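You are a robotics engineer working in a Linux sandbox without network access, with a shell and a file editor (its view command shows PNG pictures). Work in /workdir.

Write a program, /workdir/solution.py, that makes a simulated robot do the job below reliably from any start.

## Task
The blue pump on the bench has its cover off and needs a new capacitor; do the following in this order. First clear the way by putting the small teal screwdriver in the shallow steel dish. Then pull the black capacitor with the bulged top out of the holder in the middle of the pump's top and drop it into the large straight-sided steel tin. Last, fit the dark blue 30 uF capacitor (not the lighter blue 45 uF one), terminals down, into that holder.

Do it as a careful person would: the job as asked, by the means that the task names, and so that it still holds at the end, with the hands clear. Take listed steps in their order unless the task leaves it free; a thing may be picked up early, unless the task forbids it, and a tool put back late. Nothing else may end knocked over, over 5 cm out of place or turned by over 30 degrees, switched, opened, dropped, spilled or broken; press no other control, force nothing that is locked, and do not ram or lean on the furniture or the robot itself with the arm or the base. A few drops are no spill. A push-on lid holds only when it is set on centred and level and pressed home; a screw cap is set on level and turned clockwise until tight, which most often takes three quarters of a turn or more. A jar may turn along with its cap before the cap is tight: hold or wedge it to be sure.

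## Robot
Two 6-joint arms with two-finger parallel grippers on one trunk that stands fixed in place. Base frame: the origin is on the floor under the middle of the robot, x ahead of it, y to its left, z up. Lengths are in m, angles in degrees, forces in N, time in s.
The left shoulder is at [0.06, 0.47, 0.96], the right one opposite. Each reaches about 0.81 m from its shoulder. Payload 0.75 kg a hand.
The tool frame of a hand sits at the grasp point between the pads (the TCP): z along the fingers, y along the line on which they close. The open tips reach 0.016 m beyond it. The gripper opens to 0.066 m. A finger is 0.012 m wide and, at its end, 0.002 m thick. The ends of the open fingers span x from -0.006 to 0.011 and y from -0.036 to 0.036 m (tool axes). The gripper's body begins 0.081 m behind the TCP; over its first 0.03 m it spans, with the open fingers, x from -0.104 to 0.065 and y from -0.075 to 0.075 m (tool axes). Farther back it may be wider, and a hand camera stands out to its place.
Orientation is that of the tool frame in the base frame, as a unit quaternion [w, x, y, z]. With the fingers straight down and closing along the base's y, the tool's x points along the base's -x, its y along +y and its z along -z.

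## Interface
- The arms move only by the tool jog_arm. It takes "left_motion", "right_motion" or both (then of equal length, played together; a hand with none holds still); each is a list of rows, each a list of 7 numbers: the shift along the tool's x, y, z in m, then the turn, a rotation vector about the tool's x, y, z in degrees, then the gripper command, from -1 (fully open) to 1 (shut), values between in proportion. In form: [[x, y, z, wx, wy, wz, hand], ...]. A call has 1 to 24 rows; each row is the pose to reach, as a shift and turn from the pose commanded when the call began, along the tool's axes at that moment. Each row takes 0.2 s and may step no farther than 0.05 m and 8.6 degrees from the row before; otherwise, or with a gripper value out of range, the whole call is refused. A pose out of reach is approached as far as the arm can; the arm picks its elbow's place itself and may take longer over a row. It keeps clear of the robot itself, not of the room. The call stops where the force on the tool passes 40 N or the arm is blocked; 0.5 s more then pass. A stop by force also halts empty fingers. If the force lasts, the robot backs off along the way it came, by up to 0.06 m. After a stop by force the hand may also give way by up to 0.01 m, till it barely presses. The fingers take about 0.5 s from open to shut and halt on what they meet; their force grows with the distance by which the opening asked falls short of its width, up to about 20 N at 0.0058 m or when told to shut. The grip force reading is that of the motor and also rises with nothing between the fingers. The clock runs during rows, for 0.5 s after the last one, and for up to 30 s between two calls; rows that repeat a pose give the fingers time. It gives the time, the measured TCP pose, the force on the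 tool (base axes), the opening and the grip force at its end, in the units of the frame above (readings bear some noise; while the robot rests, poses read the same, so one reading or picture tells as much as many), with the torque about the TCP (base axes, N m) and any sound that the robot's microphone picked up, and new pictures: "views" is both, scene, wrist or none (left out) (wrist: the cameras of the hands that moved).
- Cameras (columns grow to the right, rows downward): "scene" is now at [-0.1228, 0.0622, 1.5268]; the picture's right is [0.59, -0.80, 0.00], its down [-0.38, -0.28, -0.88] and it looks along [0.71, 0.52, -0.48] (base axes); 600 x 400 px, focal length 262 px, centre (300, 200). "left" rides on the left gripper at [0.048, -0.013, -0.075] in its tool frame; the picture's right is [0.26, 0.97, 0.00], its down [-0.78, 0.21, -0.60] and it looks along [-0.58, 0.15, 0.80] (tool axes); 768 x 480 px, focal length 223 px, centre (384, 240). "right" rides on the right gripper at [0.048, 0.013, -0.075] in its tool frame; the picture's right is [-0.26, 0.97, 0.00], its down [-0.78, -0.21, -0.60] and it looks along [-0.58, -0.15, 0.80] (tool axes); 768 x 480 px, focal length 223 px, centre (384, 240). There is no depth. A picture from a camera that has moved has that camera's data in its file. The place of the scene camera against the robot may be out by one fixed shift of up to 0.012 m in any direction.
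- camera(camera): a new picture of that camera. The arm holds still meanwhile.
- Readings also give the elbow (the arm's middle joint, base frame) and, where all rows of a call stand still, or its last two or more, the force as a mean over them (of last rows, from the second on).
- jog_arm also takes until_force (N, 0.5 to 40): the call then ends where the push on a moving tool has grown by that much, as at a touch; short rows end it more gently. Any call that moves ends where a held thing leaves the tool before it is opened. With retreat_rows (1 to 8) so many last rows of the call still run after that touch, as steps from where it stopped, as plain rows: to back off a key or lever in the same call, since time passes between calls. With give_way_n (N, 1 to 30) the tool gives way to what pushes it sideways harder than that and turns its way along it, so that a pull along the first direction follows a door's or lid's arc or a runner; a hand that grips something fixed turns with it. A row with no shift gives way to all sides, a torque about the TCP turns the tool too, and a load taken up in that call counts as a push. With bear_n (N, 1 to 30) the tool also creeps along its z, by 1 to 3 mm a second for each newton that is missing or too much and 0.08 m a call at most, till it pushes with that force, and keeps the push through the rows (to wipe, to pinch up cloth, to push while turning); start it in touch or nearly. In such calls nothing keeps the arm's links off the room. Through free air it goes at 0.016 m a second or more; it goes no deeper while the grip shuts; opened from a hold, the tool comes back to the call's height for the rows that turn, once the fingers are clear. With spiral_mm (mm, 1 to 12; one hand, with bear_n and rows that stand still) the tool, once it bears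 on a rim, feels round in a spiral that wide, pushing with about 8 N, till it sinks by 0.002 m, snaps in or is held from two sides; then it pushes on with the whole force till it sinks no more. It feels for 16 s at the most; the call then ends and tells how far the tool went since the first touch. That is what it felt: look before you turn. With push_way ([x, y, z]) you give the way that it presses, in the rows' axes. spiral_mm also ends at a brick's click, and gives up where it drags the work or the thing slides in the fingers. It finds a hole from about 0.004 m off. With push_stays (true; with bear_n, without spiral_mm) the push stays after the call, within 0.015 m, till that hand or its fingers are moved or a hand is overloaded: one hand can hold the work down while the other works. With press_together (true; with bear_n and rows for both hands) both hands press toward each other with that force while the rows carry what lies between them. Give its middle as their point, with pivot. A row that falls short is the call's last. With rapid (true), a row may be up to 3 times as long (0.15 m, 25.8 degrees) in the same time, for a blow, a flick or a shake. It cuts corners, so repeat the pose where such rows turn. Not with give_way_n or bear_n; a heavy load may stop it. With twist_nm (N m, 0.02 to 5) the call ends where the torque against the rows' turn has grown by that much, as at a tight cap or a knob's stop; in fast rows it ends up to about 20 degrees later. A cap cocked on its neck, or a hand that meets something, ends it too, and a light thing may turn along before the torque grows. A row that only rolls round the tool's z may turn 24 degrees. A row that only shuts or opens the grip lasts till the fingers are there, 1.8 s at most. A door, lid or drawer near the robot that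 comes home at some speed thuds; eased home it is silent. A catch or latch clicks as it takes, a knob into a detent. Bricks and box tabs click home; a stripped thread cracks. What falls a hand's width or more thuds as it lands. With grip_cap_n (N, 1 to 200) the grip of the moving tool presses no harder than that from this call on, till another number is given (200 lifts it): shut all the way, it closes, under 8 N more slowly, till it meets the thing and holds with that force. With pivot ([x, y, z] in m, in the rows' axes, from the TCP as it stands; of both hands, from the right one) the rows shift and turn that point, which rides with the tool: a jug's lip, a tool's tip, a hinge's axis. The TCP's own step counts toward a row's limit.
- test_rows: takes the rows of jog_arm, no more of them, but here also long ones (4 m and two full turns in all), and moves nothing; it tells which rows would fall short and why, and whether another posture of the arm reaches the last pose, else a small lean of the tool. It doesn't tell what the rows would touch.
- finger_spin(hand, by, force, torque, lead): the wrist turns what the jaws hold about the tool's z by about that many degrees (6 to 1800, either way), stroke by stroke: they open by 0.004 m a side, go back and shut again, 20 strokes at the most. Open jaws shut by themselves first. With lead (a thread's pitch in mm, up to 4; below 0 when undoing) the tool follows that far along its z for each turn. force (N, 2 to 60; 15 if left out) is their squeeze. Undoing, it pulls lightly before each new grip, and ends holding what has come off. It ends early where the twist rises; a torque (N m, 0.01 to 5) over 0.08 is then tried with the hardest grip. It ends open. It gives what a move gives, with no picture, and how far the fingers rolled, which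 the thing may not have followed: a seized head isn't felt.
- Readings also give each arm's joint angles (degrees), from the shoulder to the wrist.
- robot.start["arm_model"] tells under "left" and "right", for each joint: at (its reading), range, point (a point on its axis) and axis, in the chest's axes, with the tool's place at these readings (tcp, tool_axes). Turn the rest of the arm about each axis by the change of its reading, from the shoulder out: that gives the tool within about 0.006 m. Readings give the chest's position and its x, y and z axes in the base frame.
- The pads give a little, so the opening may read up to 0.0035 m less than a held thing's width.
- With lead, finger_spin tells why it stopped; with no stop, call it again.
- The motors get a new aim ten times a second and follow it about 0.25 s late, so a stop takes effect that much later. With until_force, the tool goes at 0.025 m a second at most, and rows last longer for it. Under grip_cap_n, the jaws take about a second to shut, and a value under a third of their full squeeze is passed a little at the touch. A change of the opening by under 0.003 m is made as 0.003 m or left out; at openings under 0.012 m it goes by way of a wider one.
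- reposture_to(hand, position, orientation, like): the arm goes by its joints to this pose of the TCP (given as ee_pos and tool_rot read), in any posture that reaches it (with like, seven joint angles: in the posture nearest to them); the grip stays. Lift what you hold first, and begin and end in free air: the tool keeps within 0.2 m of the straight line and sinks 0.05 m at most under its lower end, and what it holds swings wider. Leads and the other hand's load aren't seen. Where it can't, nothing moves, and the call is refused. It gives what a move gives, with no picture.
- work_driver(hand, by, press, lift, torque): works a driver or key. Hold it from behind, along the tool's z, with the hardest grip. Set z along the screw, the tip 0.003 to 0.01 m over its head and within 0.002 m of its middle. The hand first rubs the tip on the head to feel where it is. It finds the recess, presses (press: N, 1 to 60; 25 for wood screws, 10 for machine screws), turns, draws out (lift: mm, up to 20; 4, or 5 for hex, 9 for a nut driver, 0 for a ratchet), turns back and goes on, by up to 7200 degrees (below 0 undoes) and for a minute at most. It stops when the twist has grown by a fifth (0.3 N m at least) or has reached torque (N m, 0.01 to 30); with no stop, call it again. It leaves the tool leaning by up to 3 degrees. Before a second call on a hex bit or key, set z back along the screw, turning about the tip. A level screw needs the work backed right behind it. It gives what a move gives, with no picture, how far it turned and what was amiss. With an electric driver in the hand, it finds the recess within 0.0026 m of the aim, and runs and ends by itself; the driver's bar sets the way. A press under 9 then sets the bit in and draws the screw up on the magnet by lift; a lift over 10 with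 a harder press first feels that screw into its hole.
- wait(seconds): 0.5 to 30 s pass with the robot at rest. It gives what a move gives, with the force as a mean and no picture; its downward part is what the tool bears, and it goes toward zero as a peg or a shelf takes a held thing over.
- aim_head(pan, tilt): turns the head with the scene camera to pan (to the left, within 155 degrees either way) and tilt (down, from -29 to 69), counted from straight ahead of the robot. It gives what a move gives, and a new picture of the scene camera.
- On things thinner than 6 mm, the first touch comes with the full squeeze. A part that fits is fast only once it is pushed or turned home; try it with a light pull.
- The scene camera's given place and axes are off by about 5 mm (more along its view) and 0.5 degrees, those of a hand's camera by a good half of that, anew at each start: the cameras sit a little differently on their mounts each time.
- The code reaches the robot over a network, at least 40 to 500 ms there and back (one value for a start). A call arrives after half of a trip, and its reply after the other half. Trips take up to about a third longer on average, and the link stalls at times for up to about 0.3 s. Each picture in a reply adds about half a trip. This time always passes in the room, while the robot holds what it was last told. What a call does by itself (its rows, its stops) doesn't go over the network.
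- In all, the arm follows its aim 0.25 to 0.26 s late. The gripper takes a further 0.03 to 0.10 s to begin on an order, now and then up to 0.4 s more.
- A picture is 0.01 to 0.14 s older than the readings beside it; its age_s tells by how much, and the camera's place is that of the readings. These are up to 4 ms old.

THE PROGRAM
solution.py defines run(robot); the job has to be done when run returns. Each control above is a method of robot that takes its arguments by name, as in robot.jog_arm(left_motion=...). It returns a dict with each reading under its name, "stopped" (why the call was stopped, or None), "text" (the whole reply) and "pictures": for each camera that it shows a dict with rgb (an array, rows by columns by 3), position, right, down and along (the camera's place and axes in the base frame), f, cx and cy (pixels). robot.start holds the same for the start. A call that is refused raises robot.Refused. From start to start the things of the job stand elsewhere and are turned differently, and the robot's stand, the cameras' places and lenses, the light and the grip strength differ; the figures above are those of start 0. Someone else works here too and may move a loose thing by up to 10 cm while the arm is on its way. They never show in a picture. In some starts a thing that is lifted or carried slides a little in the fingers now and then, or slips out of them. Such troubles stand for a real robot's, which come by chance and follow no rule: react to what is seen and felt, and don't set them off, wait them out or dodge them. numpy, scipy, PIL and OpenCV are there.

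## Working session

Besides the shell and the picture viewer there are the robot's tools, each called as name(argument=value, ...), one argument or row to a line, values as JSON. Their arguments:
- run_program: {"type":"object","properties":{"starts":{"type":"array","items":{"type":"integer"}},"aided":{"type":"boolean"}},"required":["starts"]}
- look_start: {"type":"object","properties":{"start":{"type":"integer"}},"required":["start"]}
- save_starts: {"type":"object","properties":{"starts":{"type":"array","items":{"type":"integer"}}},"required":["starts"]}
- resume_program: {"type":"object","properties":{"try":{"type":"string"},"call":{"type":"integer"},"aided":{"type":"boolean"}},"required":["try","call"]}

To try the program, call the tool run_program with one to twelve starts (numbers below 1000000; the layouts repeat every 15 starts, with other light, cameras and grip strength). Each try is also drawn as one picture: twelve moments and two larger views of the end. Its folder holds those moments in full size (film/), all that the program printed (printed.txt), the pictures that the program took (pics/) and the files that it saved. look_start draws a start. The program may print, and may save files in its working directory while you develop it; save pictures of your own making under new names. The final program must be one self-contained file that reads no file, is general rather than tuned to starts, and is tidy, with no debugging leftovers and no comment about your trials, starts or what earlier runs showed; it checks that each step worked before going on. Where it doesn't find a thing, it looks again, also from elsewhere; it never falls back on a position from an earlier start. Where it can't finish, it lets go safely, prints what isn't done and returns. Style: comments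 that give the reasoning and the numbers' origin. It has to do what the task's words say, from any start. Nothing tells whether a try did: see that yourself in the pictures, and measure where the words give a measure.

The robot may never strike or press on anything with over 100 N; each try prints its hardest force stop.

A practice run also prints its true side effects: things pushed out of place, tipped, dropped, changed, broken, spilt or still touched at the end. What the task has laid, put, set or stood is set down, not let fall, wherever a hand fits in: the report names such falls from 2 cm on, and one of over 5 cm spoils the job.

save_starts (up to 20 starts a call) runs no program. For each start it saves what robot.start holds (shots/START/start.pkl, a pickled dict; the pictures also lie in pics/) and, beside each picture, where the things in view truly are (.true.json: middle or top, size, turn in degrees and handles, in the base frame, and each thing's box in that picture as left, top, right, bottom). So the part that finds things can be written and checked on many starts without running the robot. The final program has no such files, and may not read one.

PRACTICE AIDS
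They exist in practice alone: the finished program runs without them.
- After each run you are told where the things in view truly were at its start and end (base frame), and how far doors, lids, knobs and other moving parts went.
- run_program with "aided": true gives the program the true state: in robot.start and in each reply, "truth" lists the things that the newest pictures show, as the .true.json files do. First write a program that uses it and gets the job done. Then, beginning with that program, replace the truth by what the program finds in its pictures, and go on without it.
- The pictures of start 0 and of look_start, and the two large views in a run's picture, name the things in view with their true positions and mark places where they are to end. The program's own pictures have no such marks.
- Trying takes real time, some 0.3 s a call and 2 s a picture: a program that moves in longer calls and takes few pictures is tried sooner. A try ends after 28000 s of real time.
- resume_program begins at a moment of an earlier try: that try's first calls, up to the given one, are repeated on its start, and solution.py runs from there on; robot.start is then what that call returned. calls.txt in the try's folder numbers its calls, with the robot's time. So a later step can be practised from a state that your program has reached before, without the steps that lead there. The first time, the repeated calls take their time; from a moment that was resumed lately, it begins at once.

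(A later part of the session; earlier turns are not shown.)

View /workdir/pics/endsheet3.png

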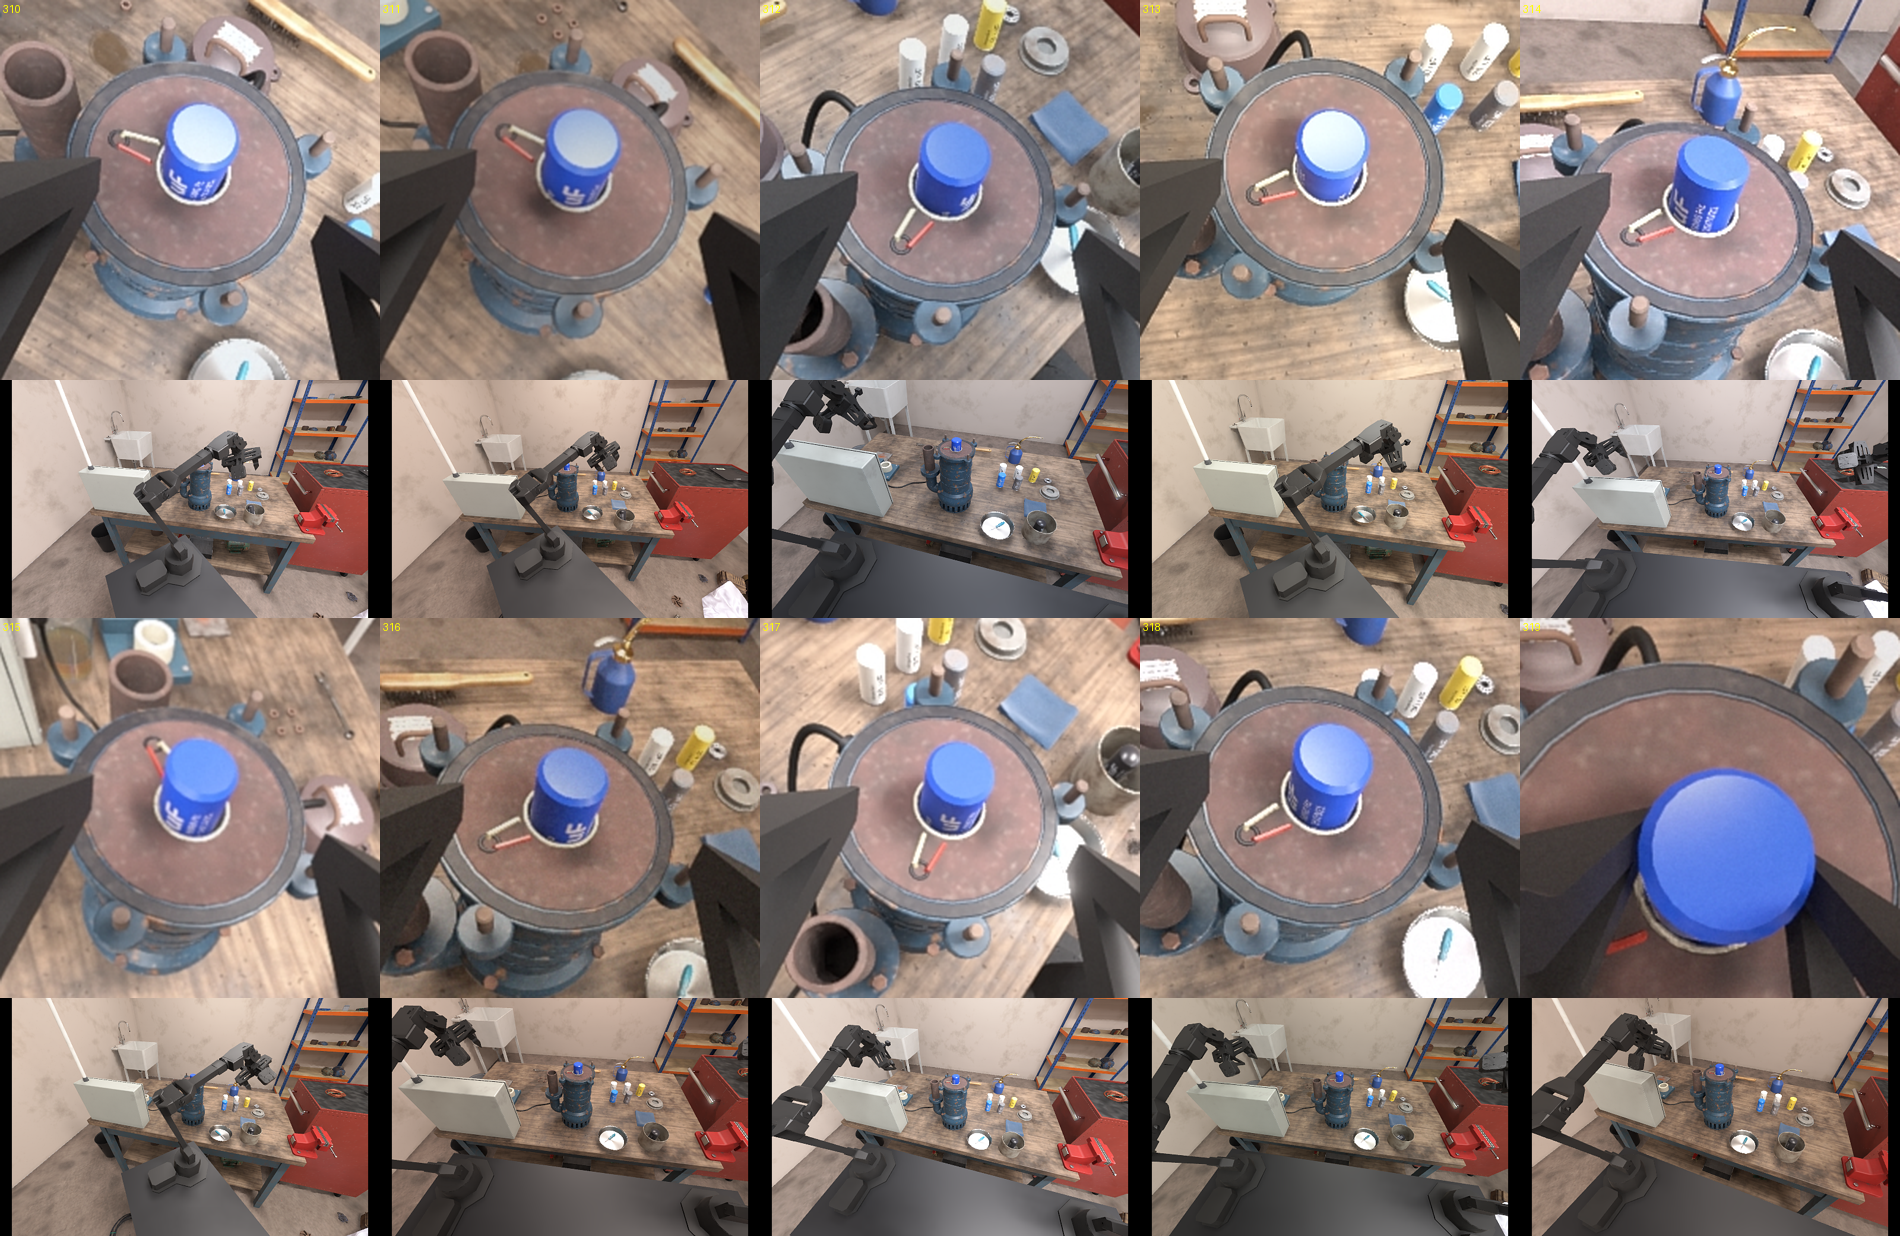

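View /workdir/runs/044_start318/film.png

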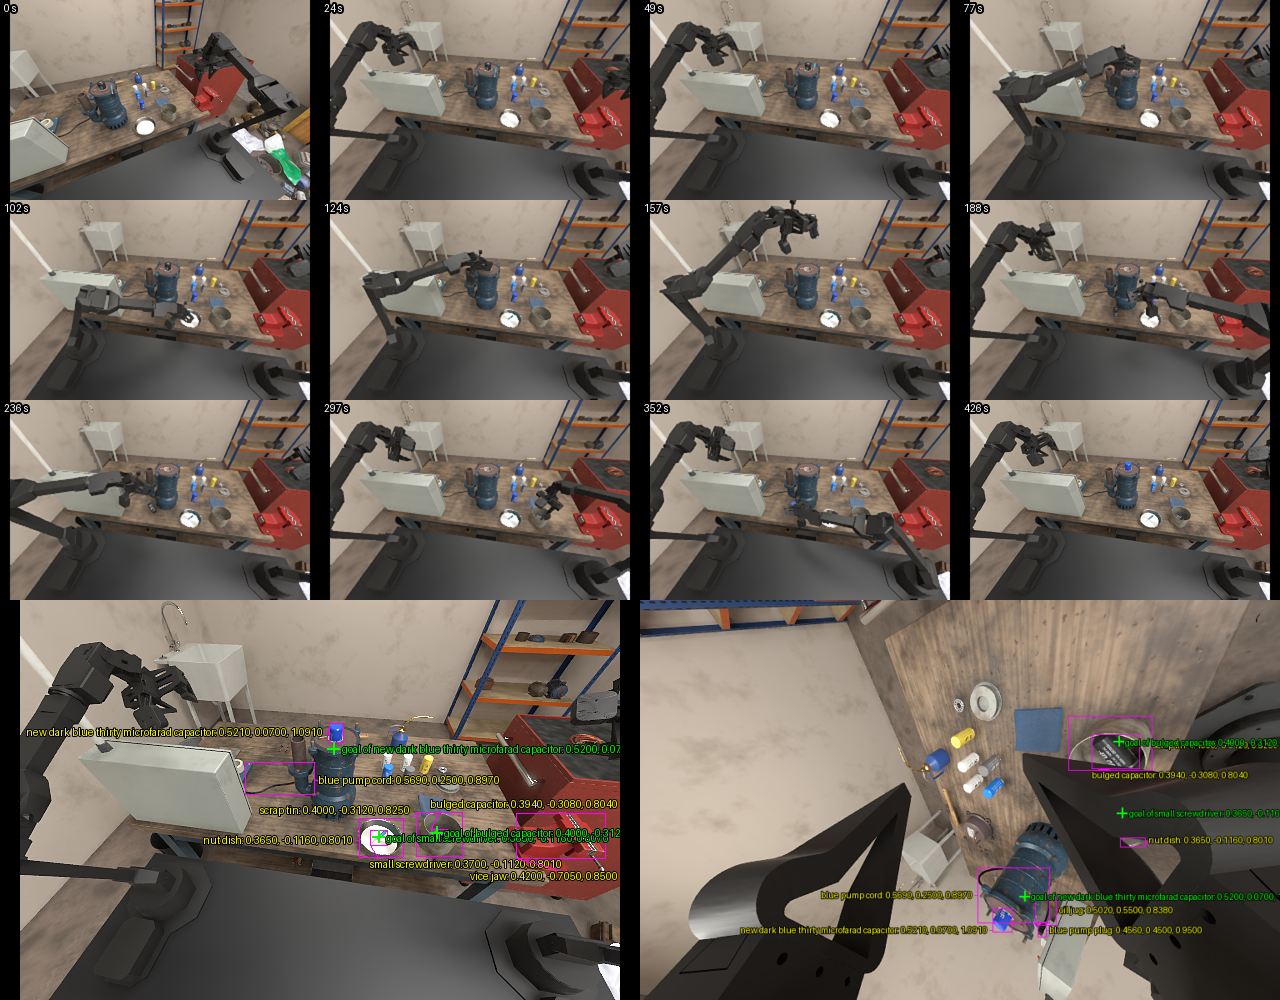

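View /workdir/runs/044_start319/film.png

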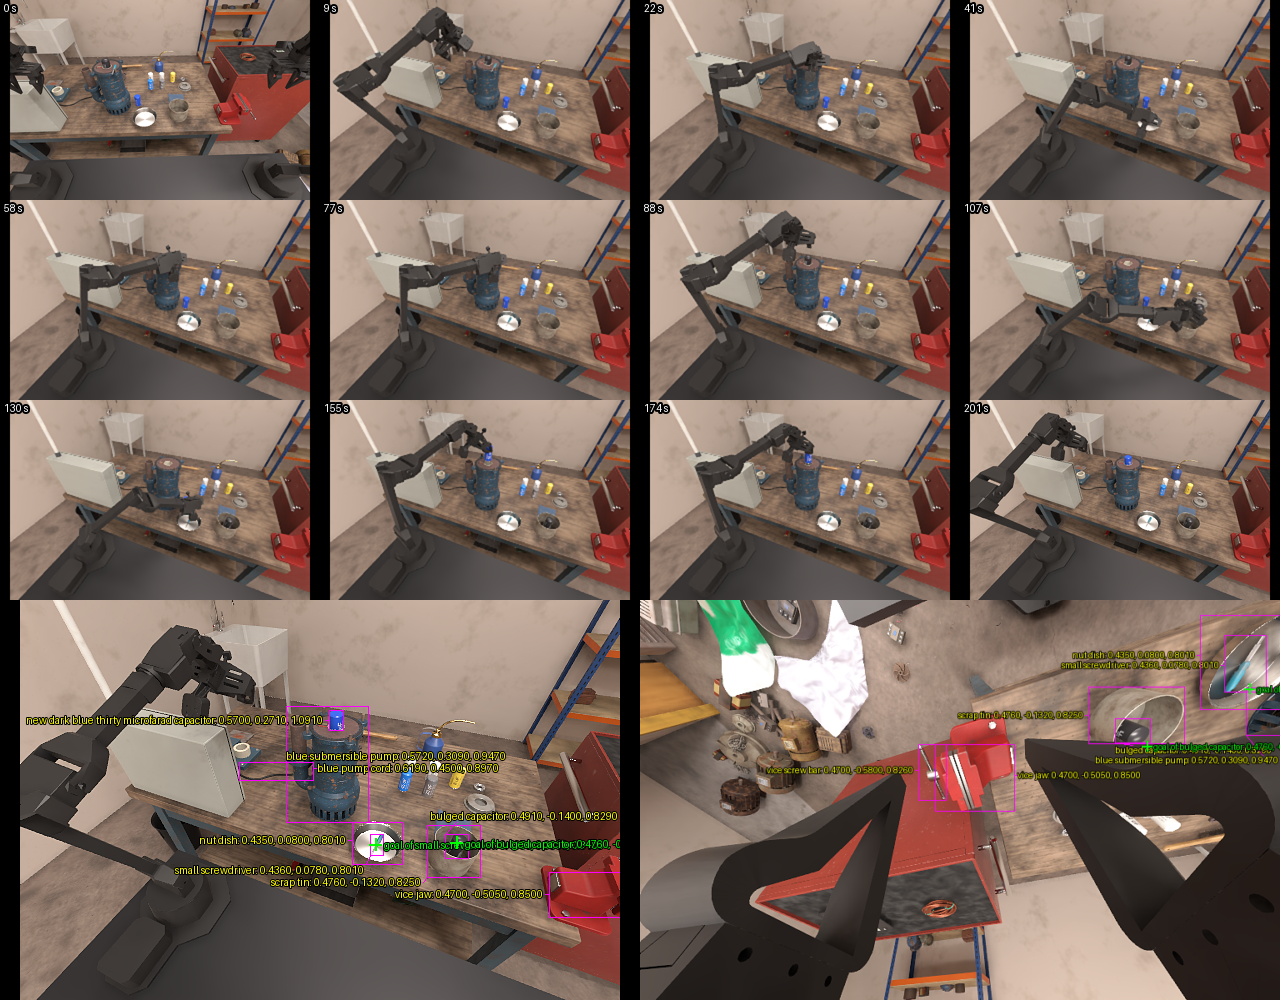

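View /workdir/runs/044_start310/film.png

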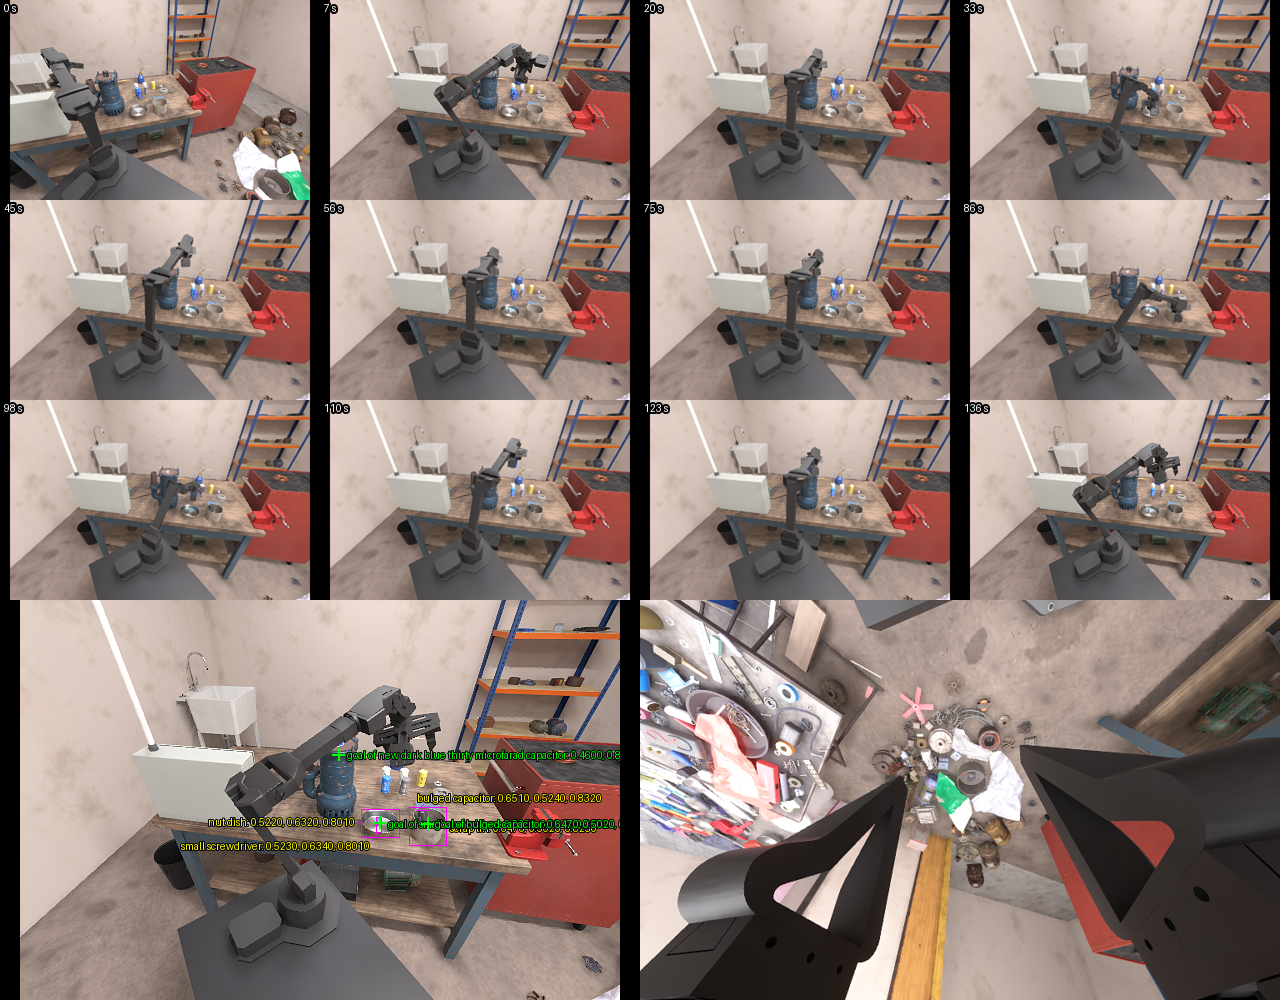

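```bash
cd /workdir && grep -nE "open\(|\.save|imwrite|pickle|truth|time\.sleep|import os|import sys|TODO|debug|trial|practice|start [0-9]" solution.py; echo ---; grep -n "print(" solution.py; echo ---; sed -n 1500,1936p solution.py
```

```text
---
1896:                print(f"Trying again, as {trouble}.")
1934:        print(f"Stopped by {error!r}.")
1936:    print("Not done: " + "; ".join(text for _, text in steps) + "." if steps else "All three steps are done.")
---
            if other is not arm:
                self.park(other)
        self.go(arm, q)

    def go(self, arm, goal):
        """The arm halts at each corner of its way, or it would cut them."""
        self.arm = arm
        for q in route(arm, goal, self.room(), self.shape(arm), self.held and self.grip.arm is arm):
            arm.follow([q])

    def park(self, arm):
        if not arm.at_rest():
            self.go(arm, arm.rest())

    # -- searching

    def look_at(self, target, distance, turn_by):
        """The picture of the nearer hand, or of the one with a load, as it points at a place from
        at least that far. The place then shows above the fingers. The hand is turned aside, as
        straight ahead its roll would be at its stop. Nothing if no posture is free."""
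        arm = self.grip.arm if self.held else min(self.arms, key=lambda arm: apart(arm.shoulder, target))
        arm.opening, room = 0.0 if self.held else FULL_OPENING, self.room()
        for far, pitch, way in product(distance + np.arange(0, 0.25, 0.06), np.r_[46:15:-4, 50:91:5] * DEG, (1, -1)):
            R = aim(bearing(target - arm.shoulder) + way * turn_by, pitch)
            p = target - far * R[:, 2] + 0.08 * UP
            q = arm.solve(p, R)
            if (q is not None and arm.strain(q) < 0.6 and (not self.held or p @ room.back > room.front + 0.03)
                    and room.clearances(arm.body(q, self.shape(arm))).min() > 0.04):
                self.travel(arm, p, R)
                yield self.hand_view(arm)
                return

    def lookouts(self):
        """Pictures of the bench. What has slipped is first sought where that happened. Then come
        the head's picture, those from over the pump, and those of each stretch of the bench,
        from high up and from close by."""
        lost = [thing.last for thing in self.things if thing.pose is None and thing.last is not None]
        for at in lost:
            yield from self.look_at(at_height(at, self.level_under(at)), 0.15, 0.4)
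        for arm in self.arms * (not self.held):
            self.park(arm)
        way = self.deck - 0.25 * UP - self.robot.start["pictures"]["scene"]["position"]
        yield self.head_view(bearing(way), np.arctan2(-way[2], np.hypot(*way[:2])))
        for turn_by in (0.25, -0.25, 0.6) * (not self.held):
            yield from self.look_at(self.deck, 0.1, turn_by)
        if self.yaw is None:
            return
        room = self.room()
        stretches = [at_height(along * room.side + (self.deck @ room.back - 0.05) * room.back, BENCH)
                     for along in np.linspace(room.right + 0.12, room.left - 0.12, 5)]
        stretches.sort(key=lambda at: apart(at, [*lost, self.deck][0]))
        for (distance, turn_by), target in product(((0.15, 0.4), (0.3, -0.4)), stretches):
            yield from self.look_at(target, distance, turn_by)

    def seek_pump(self):
        """From afar, with the head turned this way and that until it shows well. An arm may hide
        it; they start above all things, and the way to their rest only leads higher."""
        for arm in self.arms:
            if not arm.at_rest():
                arm.follow([arm.rest()])
        found = []
        for pan in (self.robot.start["head pan, tilt"][0], 0, 50, -50, 100, -100):
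            found.append(find_pump(self.head_view(pan * DEG, 35 * DEG), self.reachable))
            if found[-1].fit > 0.55:
                break
        self.deck = max(found, key=lambda pose: pose.fit).at
        self.old.pose, self.old.last = self.old.resting(self.deck - HOLDER_DEPTH * UP, UP), self.deck

    def missing(self):
        return (["pump"] * (self.yaw is None) + [v.name for v in self.vessels if v.at is None]
                + [thing.name for thing in self.things if thing.pose is None])

    def survey(self):
        """Find all that has no known place. Small and black things are left to the hands' cameras."""
        if self.deck is None:
            self.seek_pump()
        for view in self.lookouts():
            with_pump = False
            if view.arm and view.eye[2] > DECK + 0.05:
                with suppress(Trouble):
                    self.see_deck(view)
                    with_pump = True
            if with_pump and self.yaw is None:
                self.yaw = pump_yaw(view, self.deck)
            for vessel in self.vessels:
                if vessel.at is None:
                    pose = self.vote_vessel(view, vessel, vessel.far_rings, self.deck, 0.6, (-0.01, 0, 0.01))
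                    vessel.at = at_height(pose.at, vessel.top) if pose.fit > 0.38 else None
            for thing in self.things:
                if thing.pose is None and view.arm:
                    thing.pose = self.spot(view, thing, self.deck if thing.last is None else thing.last, 0.7, with_pump)
                elif thing.pose is None and thing is self.new:
                    thing.pose = self.spot_resting(view, thing, self.deck, 0.55, [BENCH])
            if not self.missing():
                return
        for item in (*self.vessels, *self.things):
            item.doubts.clear()
        raise Trouble("the search did not find the " + " and the ".join(self.missing()), grave=1)

    # -- planning

    def varied(self, site):
        site.ways[:, -1] += self.variety * self.random.random(len(site.ways))
        return site

    def site_of(self, thing, pose):
        """Where a thing is taken from. Closing fingers turn the thin handle square, but a thick
        capacitor only by some 10 degrees."""
        spot, vessel = pose.at - thing.height(pose.axis) * UP, self.vessel_under(pose.at)
        if not pose.lies:
            ways = upright([180 * pose.fallen])
        elif thing.blade:
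            ways = lying([bearing(pose.axis)], np.arange(-40, 41, 5), banks=(0, -15, 15))
        else:
            ways = lying([bearing(pose.axis)], np.arange(-32, 33, 8), banks=np.arange(-36, 37, 12), ease=12)
        rim = vessel.top + 0.025 if vessel else DECK + 0.012 if spot[2] > 1.0 else 0
        give = 0.003 if thing.blade else 0.006 * pose.lies
        return self.varied(Site(spot, ways, max(rim - spot[2], 0.03), found=pose, give=give))

    def goal_of(self, thing):
        if thing is self.new:
            site = Site(self.deck - HOLDER_DEPTH * UP, upright(), HOLDER_DEPTH + 0.015, 50 * DEG, True)
        else:
            leans = (0, -15, 15, -45, 45, -90, 90, -135, 135, 180)
            ways = lying(YAWS, tilts=TILTS) if thing.blade else upright(leans, (0.015, 0.03, 0.05, 0.10))
            vessel = thing.vessel
            site = Site(at_height(vessel.at, vessel.floor), ways, vessel.top + 0.025 - vessel.floor, 110 * DEG, True)
        return self.varied(site)

    def askew(self):
        """Whether the new capacitor was picked up over 7 degrees off square, which spreads the fingers
        by 2 mm. It may snap square at any touch, so it is not taken to the holder like that."""
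        return self.held is self.new and self.new.pose.lies and self.grip.arm.width > 0.0405

    def in_the_way(self, at, reach):
        return any(np.linalg.norm(at - place) < reach for place in self.stuck)

    def rests(self, thing):
        """Free places on the bench, each as a site to put a thing and one to take it again. They
        lie among the job's things, where there is sure to be bench."""
        room = self.room(without=thing)
        axes = list(level(np.arange(8) * 45 * DEG)) * thing.pose.fallen + [UP] * (not thing.blade and not self.askew())
        for at in level_grid(at_height(self.deck - 0.15 * room.side, BENCH), 0.36, 0.03).reshape(-1, 3):
            if (room.on_bench(at, 0.085) and at @ room.back < self.deck @ room.back + 0.04
                    and room.from_posts(at + 0.02 * UP) > 0.06 and not self.in_the_way(at, 0.2)
                    and all(apart(at, other) > 0.05 for other in self.taken)):
                for axis in axes:
                    ways = upright() if axis is UP else lying([bearing(axis)], tilts=TILTS)
                    yield Site(at, ways), self.site_of(thing, thing.resting(at, axis))

    def plan(self, thing, aside=False):
        """The next grasp and where it is to lead: the goal if one grip serves both places, else a
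        free spot on the bench from which one does, else one that at least suits the goal's hand or
        its hold. With `aside`, any free spot will do."""
        free, full = self.room(without=thing), self.room()
        source, hand = None if self.held else self.site_of(thing, thing.pose), cache(Arm.hand)

        @cache
        def move(grip, site):
            return Move(thing, grip, site, grip.arm.q if self.held or site is source else None)

        def leg(grips, start, end, bound):
            """The cheapest pair of moves with one of the grips, if it costs less than `bound`."""
            def cost(grip):
                taking = move(grip, start).cost if start else 0
                return taking if np.isinf(taking) else taking + move(grip, end).cost

            best = np.inf, None
            for grip in sorted(grips, key=cost):
                if start and cost(grip) < bound:
                    room, others = (full, free) if start is source else (free, None)
                    move(grip, start).fit(room, hand(grip.arm, grip.opening), others)
                if cost(grip) < bound:
                    blade = thing.spheres(grip.at, grip.axis)[5:] * [1, 1, 1, 0]
                    move(grip, end).fit(free, np.vstack([hand(grip.arm, thing.opening), blade]))
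                if cost(grip) < bound:
                    bound, best = cost(grip), (cost(grip), (start and move(grip, start), move(grip, end)))
            return best

        def relay(onward, bound=np.inf, least=0.0):
            """The cheapest leg to a free spot, with the `onward` cost from there; that is `least` or more."""
            best = None
            for rest, again in self.rests(thing):
                cost, pair = leg(first, source, rest, bound - least)
                cost += onward(again, bound - cost) if pair else 0
                if cost < bound:
                    bound, best = cost, pair
            return best

        grips = [grip for arm in self.arms for grip in grips_for(thing, arm)]
        easy = [grip for grip in grips if grip.opening == thing.opening]
        first = [self.grip] if self.held else [grip for grip in grips if np.isfinite(move(grip, source).cost)]
        if aside:
            chosen = relay(lambda again, bound: 0)
        else:
            goal = self.goal_of(thing)
            cost, chosen = leg(first * (not self.askew()), source, goal, np.inf)
            if cost > RELAY:
                last = [grip for grip in easy if np.isfinite(move(grip, goal).cost)]
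                least = min((move(grip, goal).cost for grip in last), default=np.inf)
                chosen = relay(lambda again, bound: leg(last, again, goal, bound)[0], cost - RELAY, least) or chosen
            if not chosen:
                hands, holds = {grip.arm for grip in last}, {tuple(grip.at) for grip in last}
                handy = [grip for grip in easy if grip.arm in hands or tuple(grip.at) in holds]
                # Putting it back where it was would lead nowhere.
                self.taken.append(thing.pose.at)
                chosen = relay(lambda again, bound: leg(handy, None, again, bound)[0])
        if not chosen:
            if not self.held:
                self.stuck += [thing.pose.at] * (thing is not self.new)
                self.doubt(thing)
            raise Trouble(f"no way is found to move the {thing.name}")
        take, put = chosen
        return take, put

    # -- taking

    def fetch(self, thing, aside=False):
        """Look from afar, plan anew, and look twice more on the way in; then grip and lift."""
        looked = None
        for _ in range(4):
            take = self.plan(thing, aside)[0]
            arm, grip, R = take.grip.arm, take.grip, take.R
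            if arm is looked:
                break
            arm.opening = FULL_OPENING
            self.travel(arm, grip.tcp(thing.pose, R) + stand_off(R, FAR), R)
            self.see_thing(arm, thing, 0.14)
            looked = arm
        arm.opening, tight = thing.opening, grip.opening < thing.opening
        self.travel(arm, grip.tcp(thing.pose, R) + stand_off(R, NEAR), R)
        # The way past the studs and the holder is only free for the place on the deck that was planned for.
        on_deck = thing.pose.at - self.deck
        # Nearly shut fingers would hide the thing.
        for distance in (NEAR, 0.035 if tight else 0.012):
            before = thing.pose
            arm.settle(grip.tcp(before, R) + stand_off(R, distance), R, 0.003)
            self.see_thing(arm, thing, 0.14)
            if (apart(thing.pose.at, before.at) > 0.02 or thing.pose.axis @ before.axis < 0.9
                    or self.on_pump(thing) and apart(thing.pose.at - self.deck, on_deck) > 0.008):
                raise Trouble(f"the {thing.name} has moved")
        p = grip.tcp(thing.pose, R)
        if tight:
            arm.grip(grip.opening)
            arm.settle(p + stand_off(R, 0.022), R)
        if arm.settle(p + 0.004 * UP, R, 0.002):
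            arm.slide(p, R)
        arm.grip(0.0)
        # A capacitor that lies 30 degrees askew spreads the fingers by 12 mm more.
        spare = 0.002 + 0.05 * grip.width
        if not -spare < arm.width - grip.width < (0.012 if thing.pose.lies and not thing.blade else spare):
            raise Trouble(f"the fingers have missed the {thing.name}")
        self.held, self.grip = thing, Grip(arm, grip.at + (p - arm.p) @ arm.R * [1, 0, 1], grip.axis)
        self.lift(thing, take.site)

    def lift(self, thing, site):
        """A capacitor that has slid down hangs by its very rim; it is set back to be taken anew."""
        arm, planned, start = self.arm, self.grip, self.arm.p
        arm.settle(start + 0.03 * UP, arm.R, 0.005)
        self.hand_view(arm)
        slid = (arm.R @ (planned.at - self.grip.at))[2]
        if slid > 0.01:
            arm.press(2, 2)
            self.let_go(thing)
            raise Trouble(f"the {thing.name} has slid in the fingers")
        arm.settle(start + (site.lift + slid) * UP, arm.R, 0.005)

    # -- putting

    def over(self, put, height):
        """The TCP that holds the load so high over its site, by what is known now."""
        site = self.goal_of(self.held) if put.site.final else put.site
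        return site.tcp(self.held, self.grip, put.R) + height * UP

    def see_site(self, site):
        view = self.hand_view(self.arm)
        if site.final and self.held.vessel:
            self.see_vessel(view, self.held.vessel)
        elif site.final:
            self.see_deck(view)
        else:
            load = self.load()
            view.hide(self.held.spheres(load.at, load.axis) + [0, 0, 0, 0.006])
            if not bare(view, site.spot):
                self.taken.append(site.spot)
                raise Trouble("the spot on the bench is not free")

    def carry(self, thing, aside=False):
        """Take the load to where the plan says, looking twice on the way in, and leave it there."""
        arm, put = self.grip.arm, self.plan(thing, aside)[1]
        # Shut on the thin handle, the fingers hide the dish from right above it.
        vantage = stand_off(put.R, 0.08) if thing.blade else (put.site.lift + ABOVE) * UP
        self.travel(arm, self.over(put, 0) + vantage, put.R)
        self.see_site(put.site)
        if put.site.final:
            put = self.plan(thing)[1]
        before = self.over(put, put.site.lift)
        self.travel(arm, before, put.R)
        self.see_site(put.site)
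        if apart(self.over(put, 0), before) > 0.025:
            raise Trouble(f"the place for the {thing.name} has moved")
        if put.site.final and thing is self.new:
            self.insert(thing, bearing(put.R[:, 2]))
        else:
            arm.settle(self.over(put, put.site.lift), put.R, 0.004)
            arm.settle(self.over(put, put.drop or 0.012), put.R, 0.003)
            if not put.drop:
                arm.press(2.4, 2)
        thing.pose = self.load()
        self.let_go(thing)
        arm.opening = FULL_OPENING
        arm.slide(arm.p + stand_off(arm.R, FAR - NEAR))
        self.see_thing(arm, thing, 0.14)

    def let_go(self, thing):
        """The fingers open only a little, as the holder or a vessel's wall may be near."""
        self.arm.grip(thing.opening - 0.008)
        self.held, self.grip, thing.last = None, None, self.load().at
        self.arm.settle(self.arm.p + stand_off(self.arm.R, NEAR), self.arm.R, 0.008)

    def see_foot(self):
        """The load's foot against the holder's mouth, both taken from one picture."""
        self.see_deck(self.hand_view(self.arm))
        pose = self.load()
        foot = pose.at - self.held.half * pose.axis - self.deck
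        return foot

    def thread(self, aim_at):
        """Lower the foot into the holder by sight. That leaves 1.7 mm all round, and the foot
        drifts as it sinks, so it has to start within 0.8 mm. False if the rim stops it."""
        stalls, foot = 0, self.see_foot()
        for _ in range(18):
            if foot[2] < -0.010:
                return True
            # The rim is met 3 mm under the deck.
            entering = foot[2] < -0.005 or apart(foot, aim_at) < (0.0008 if foot[2] > 0.001 else 0.0013)
            height = foot[2] - 0.006 if entering else max(foot[2] - 0.004, 0.003)
            self.arm.nudge(self.grip.at - self.held.half * self.grip.axis, self.grip.axis,
                           self.deck + at_height(aim_at, height))
            before, foot = foot, self.see_foot()
            stalls += entering and before[2] - foot[2] < 0.002
            if stalls == 2:
                break
        return False

    def insert(self, thing, yaw):
        """Should the rim stop the foot, the pictures are a little off: it is aimed 1.5 mm to each side in turn."""
        arm = self.arm
        for aim_at in [np.zeros(3), *0.0015 * level(yaw + np.array([0, 180, 90, 270]) * DEG)]:
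            for height in (0.016, 0.009):
                R = aim(yaw, self.grip.pitch) @ self.grip.roll
                arm.settle(self.deck + (thing.half + height) * UP - R @ self.grip.at, R, 0.002)
                self.see_foot()
            if self.thread(aim_at):
                # The holder is a loose sleeve, so a light push takes it to the bottom.
                for force in (3, 7):
                    arm.press(3.6, force)
                    if self.see_foot()[2] < 0.004 - HOLDER_DEPTH:
                        break
                return
            arm.slide(arm.p + 0.018 * UP)
        raise Trouble("the capacitor does not go into the holder")

    # -- the steps

    def recover(self, thing, trouble):
        """After a trouble: see whether the load is still there, give up one that is stuck where
        it lay, and draw back into free air."""
        arm = self.arm
        if self.held and (self.grip.arm.shut
                          or trouble.grave and np.linalg.norm(self.load().at - thing.pose.at) < 0.015):
            self.held, self.grip, thing.last = None, None, self.load().at
            if np.linalg.norm(thing.last - thing.pose.at) > 0.09:
                thing.pose = None
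        with suppress(Trouble):
            if not self.held and not arm.opening:
                arm.grip(thing.opening)
            if arm.p[2] < DECK + 0.09:
                arm.slide(arm.p + (0.05 * UP if self.held else stand_off(arm.R, NEAR)))

    def deliver(self, thing):
        """One step of the job. It only counts as done once the thing is seen in its place. Where
        it could not be taken, the new capacitor may be what keeps the hand from it, and is set aside."""
        self.variety, self.stuck, thing.doubts, troubles = 0.0, [], [], []
        for _ in range(24):
            load = self.held or thing
            try:
                if self.missing():
                    self.survey()
                if not self.held:
                    if self.is_home(thing):
                        return True
                    load = self.new if self.in_the_way(self.new.pose.at, 0.15) else thing
                    self.fetch(load, aside=load is not thing)
                self.carry(load, aside=load is not thing)
            except Trouble as trouble:
                print(f"Trying again, as {trouble}.")
                self.recover(load, trouble)
                troubles.append(trouble)
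                self.variety = min(0.15 * len(troubles), 0.6)
            if sum(trouble.grave for trouble in troubles) > 2:
                break
        return not self.held and thing.pose is not None and self.is_home(thing)

    def finish(self):
        """Set down what is still held, and take both hands away from the work."""
        thing, self.taken = self.held, []
        for _ in range(8):
            try:
                if self.held:
                    self.carry(thing, aside=True)
            except Trouble as trouble:
                self.recover(thing, trouble)
        if self.held:
            # No planned way is left, so it is lowered on the spot, 0.08 m a call, until it rests on something.
            self.arm = self.grip.arm
            with suppress(Trouble):
                for _ in range(6):
                    self.arm.press(4.8, 2)
                self.let_go(thing)
        for arm in self.arms:
            with suppress(Trouble):
                self.park(arm)


def run(robot):
    job = Job(robot)
    steps = [(job.driver, "put the screwdriver in the dish"), (job.old, "drop the bulged capacitor into the tin"),
             (job.new, "fit the 30 uF capacitor")]
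    try:
        while steps and job.deliver(steps[0][0]):
            steps.pop(0)
    except Exception as error:
        # Whatever has gone wrong, a load is still to be set down.
        print(f"Stopped by {error!r}.")
    job.finish()
    print("Not done: " + "; ".join(text for _, text in steps) + "." if steps else "All three steps are done.")
```

```bash
cd /workdir && cp solution.py dev/solution_tested.py; grep -h "held thing left" runs/043_start*/printed.txt runs/044_start*/printed.txt | wc -l; grep -c "held thing left" runs/043_start*/printed.txt runs/044_start*/printed.txt | grep -v ":0"
```

```text
10
runs/043_start301/printed.txt:3
runs/043_start305/printed.txt:1
runs/044_start310/printed.txt:1
runs/044_start318/printed.txt:3
runs/044_start319/printed.txt:2
```

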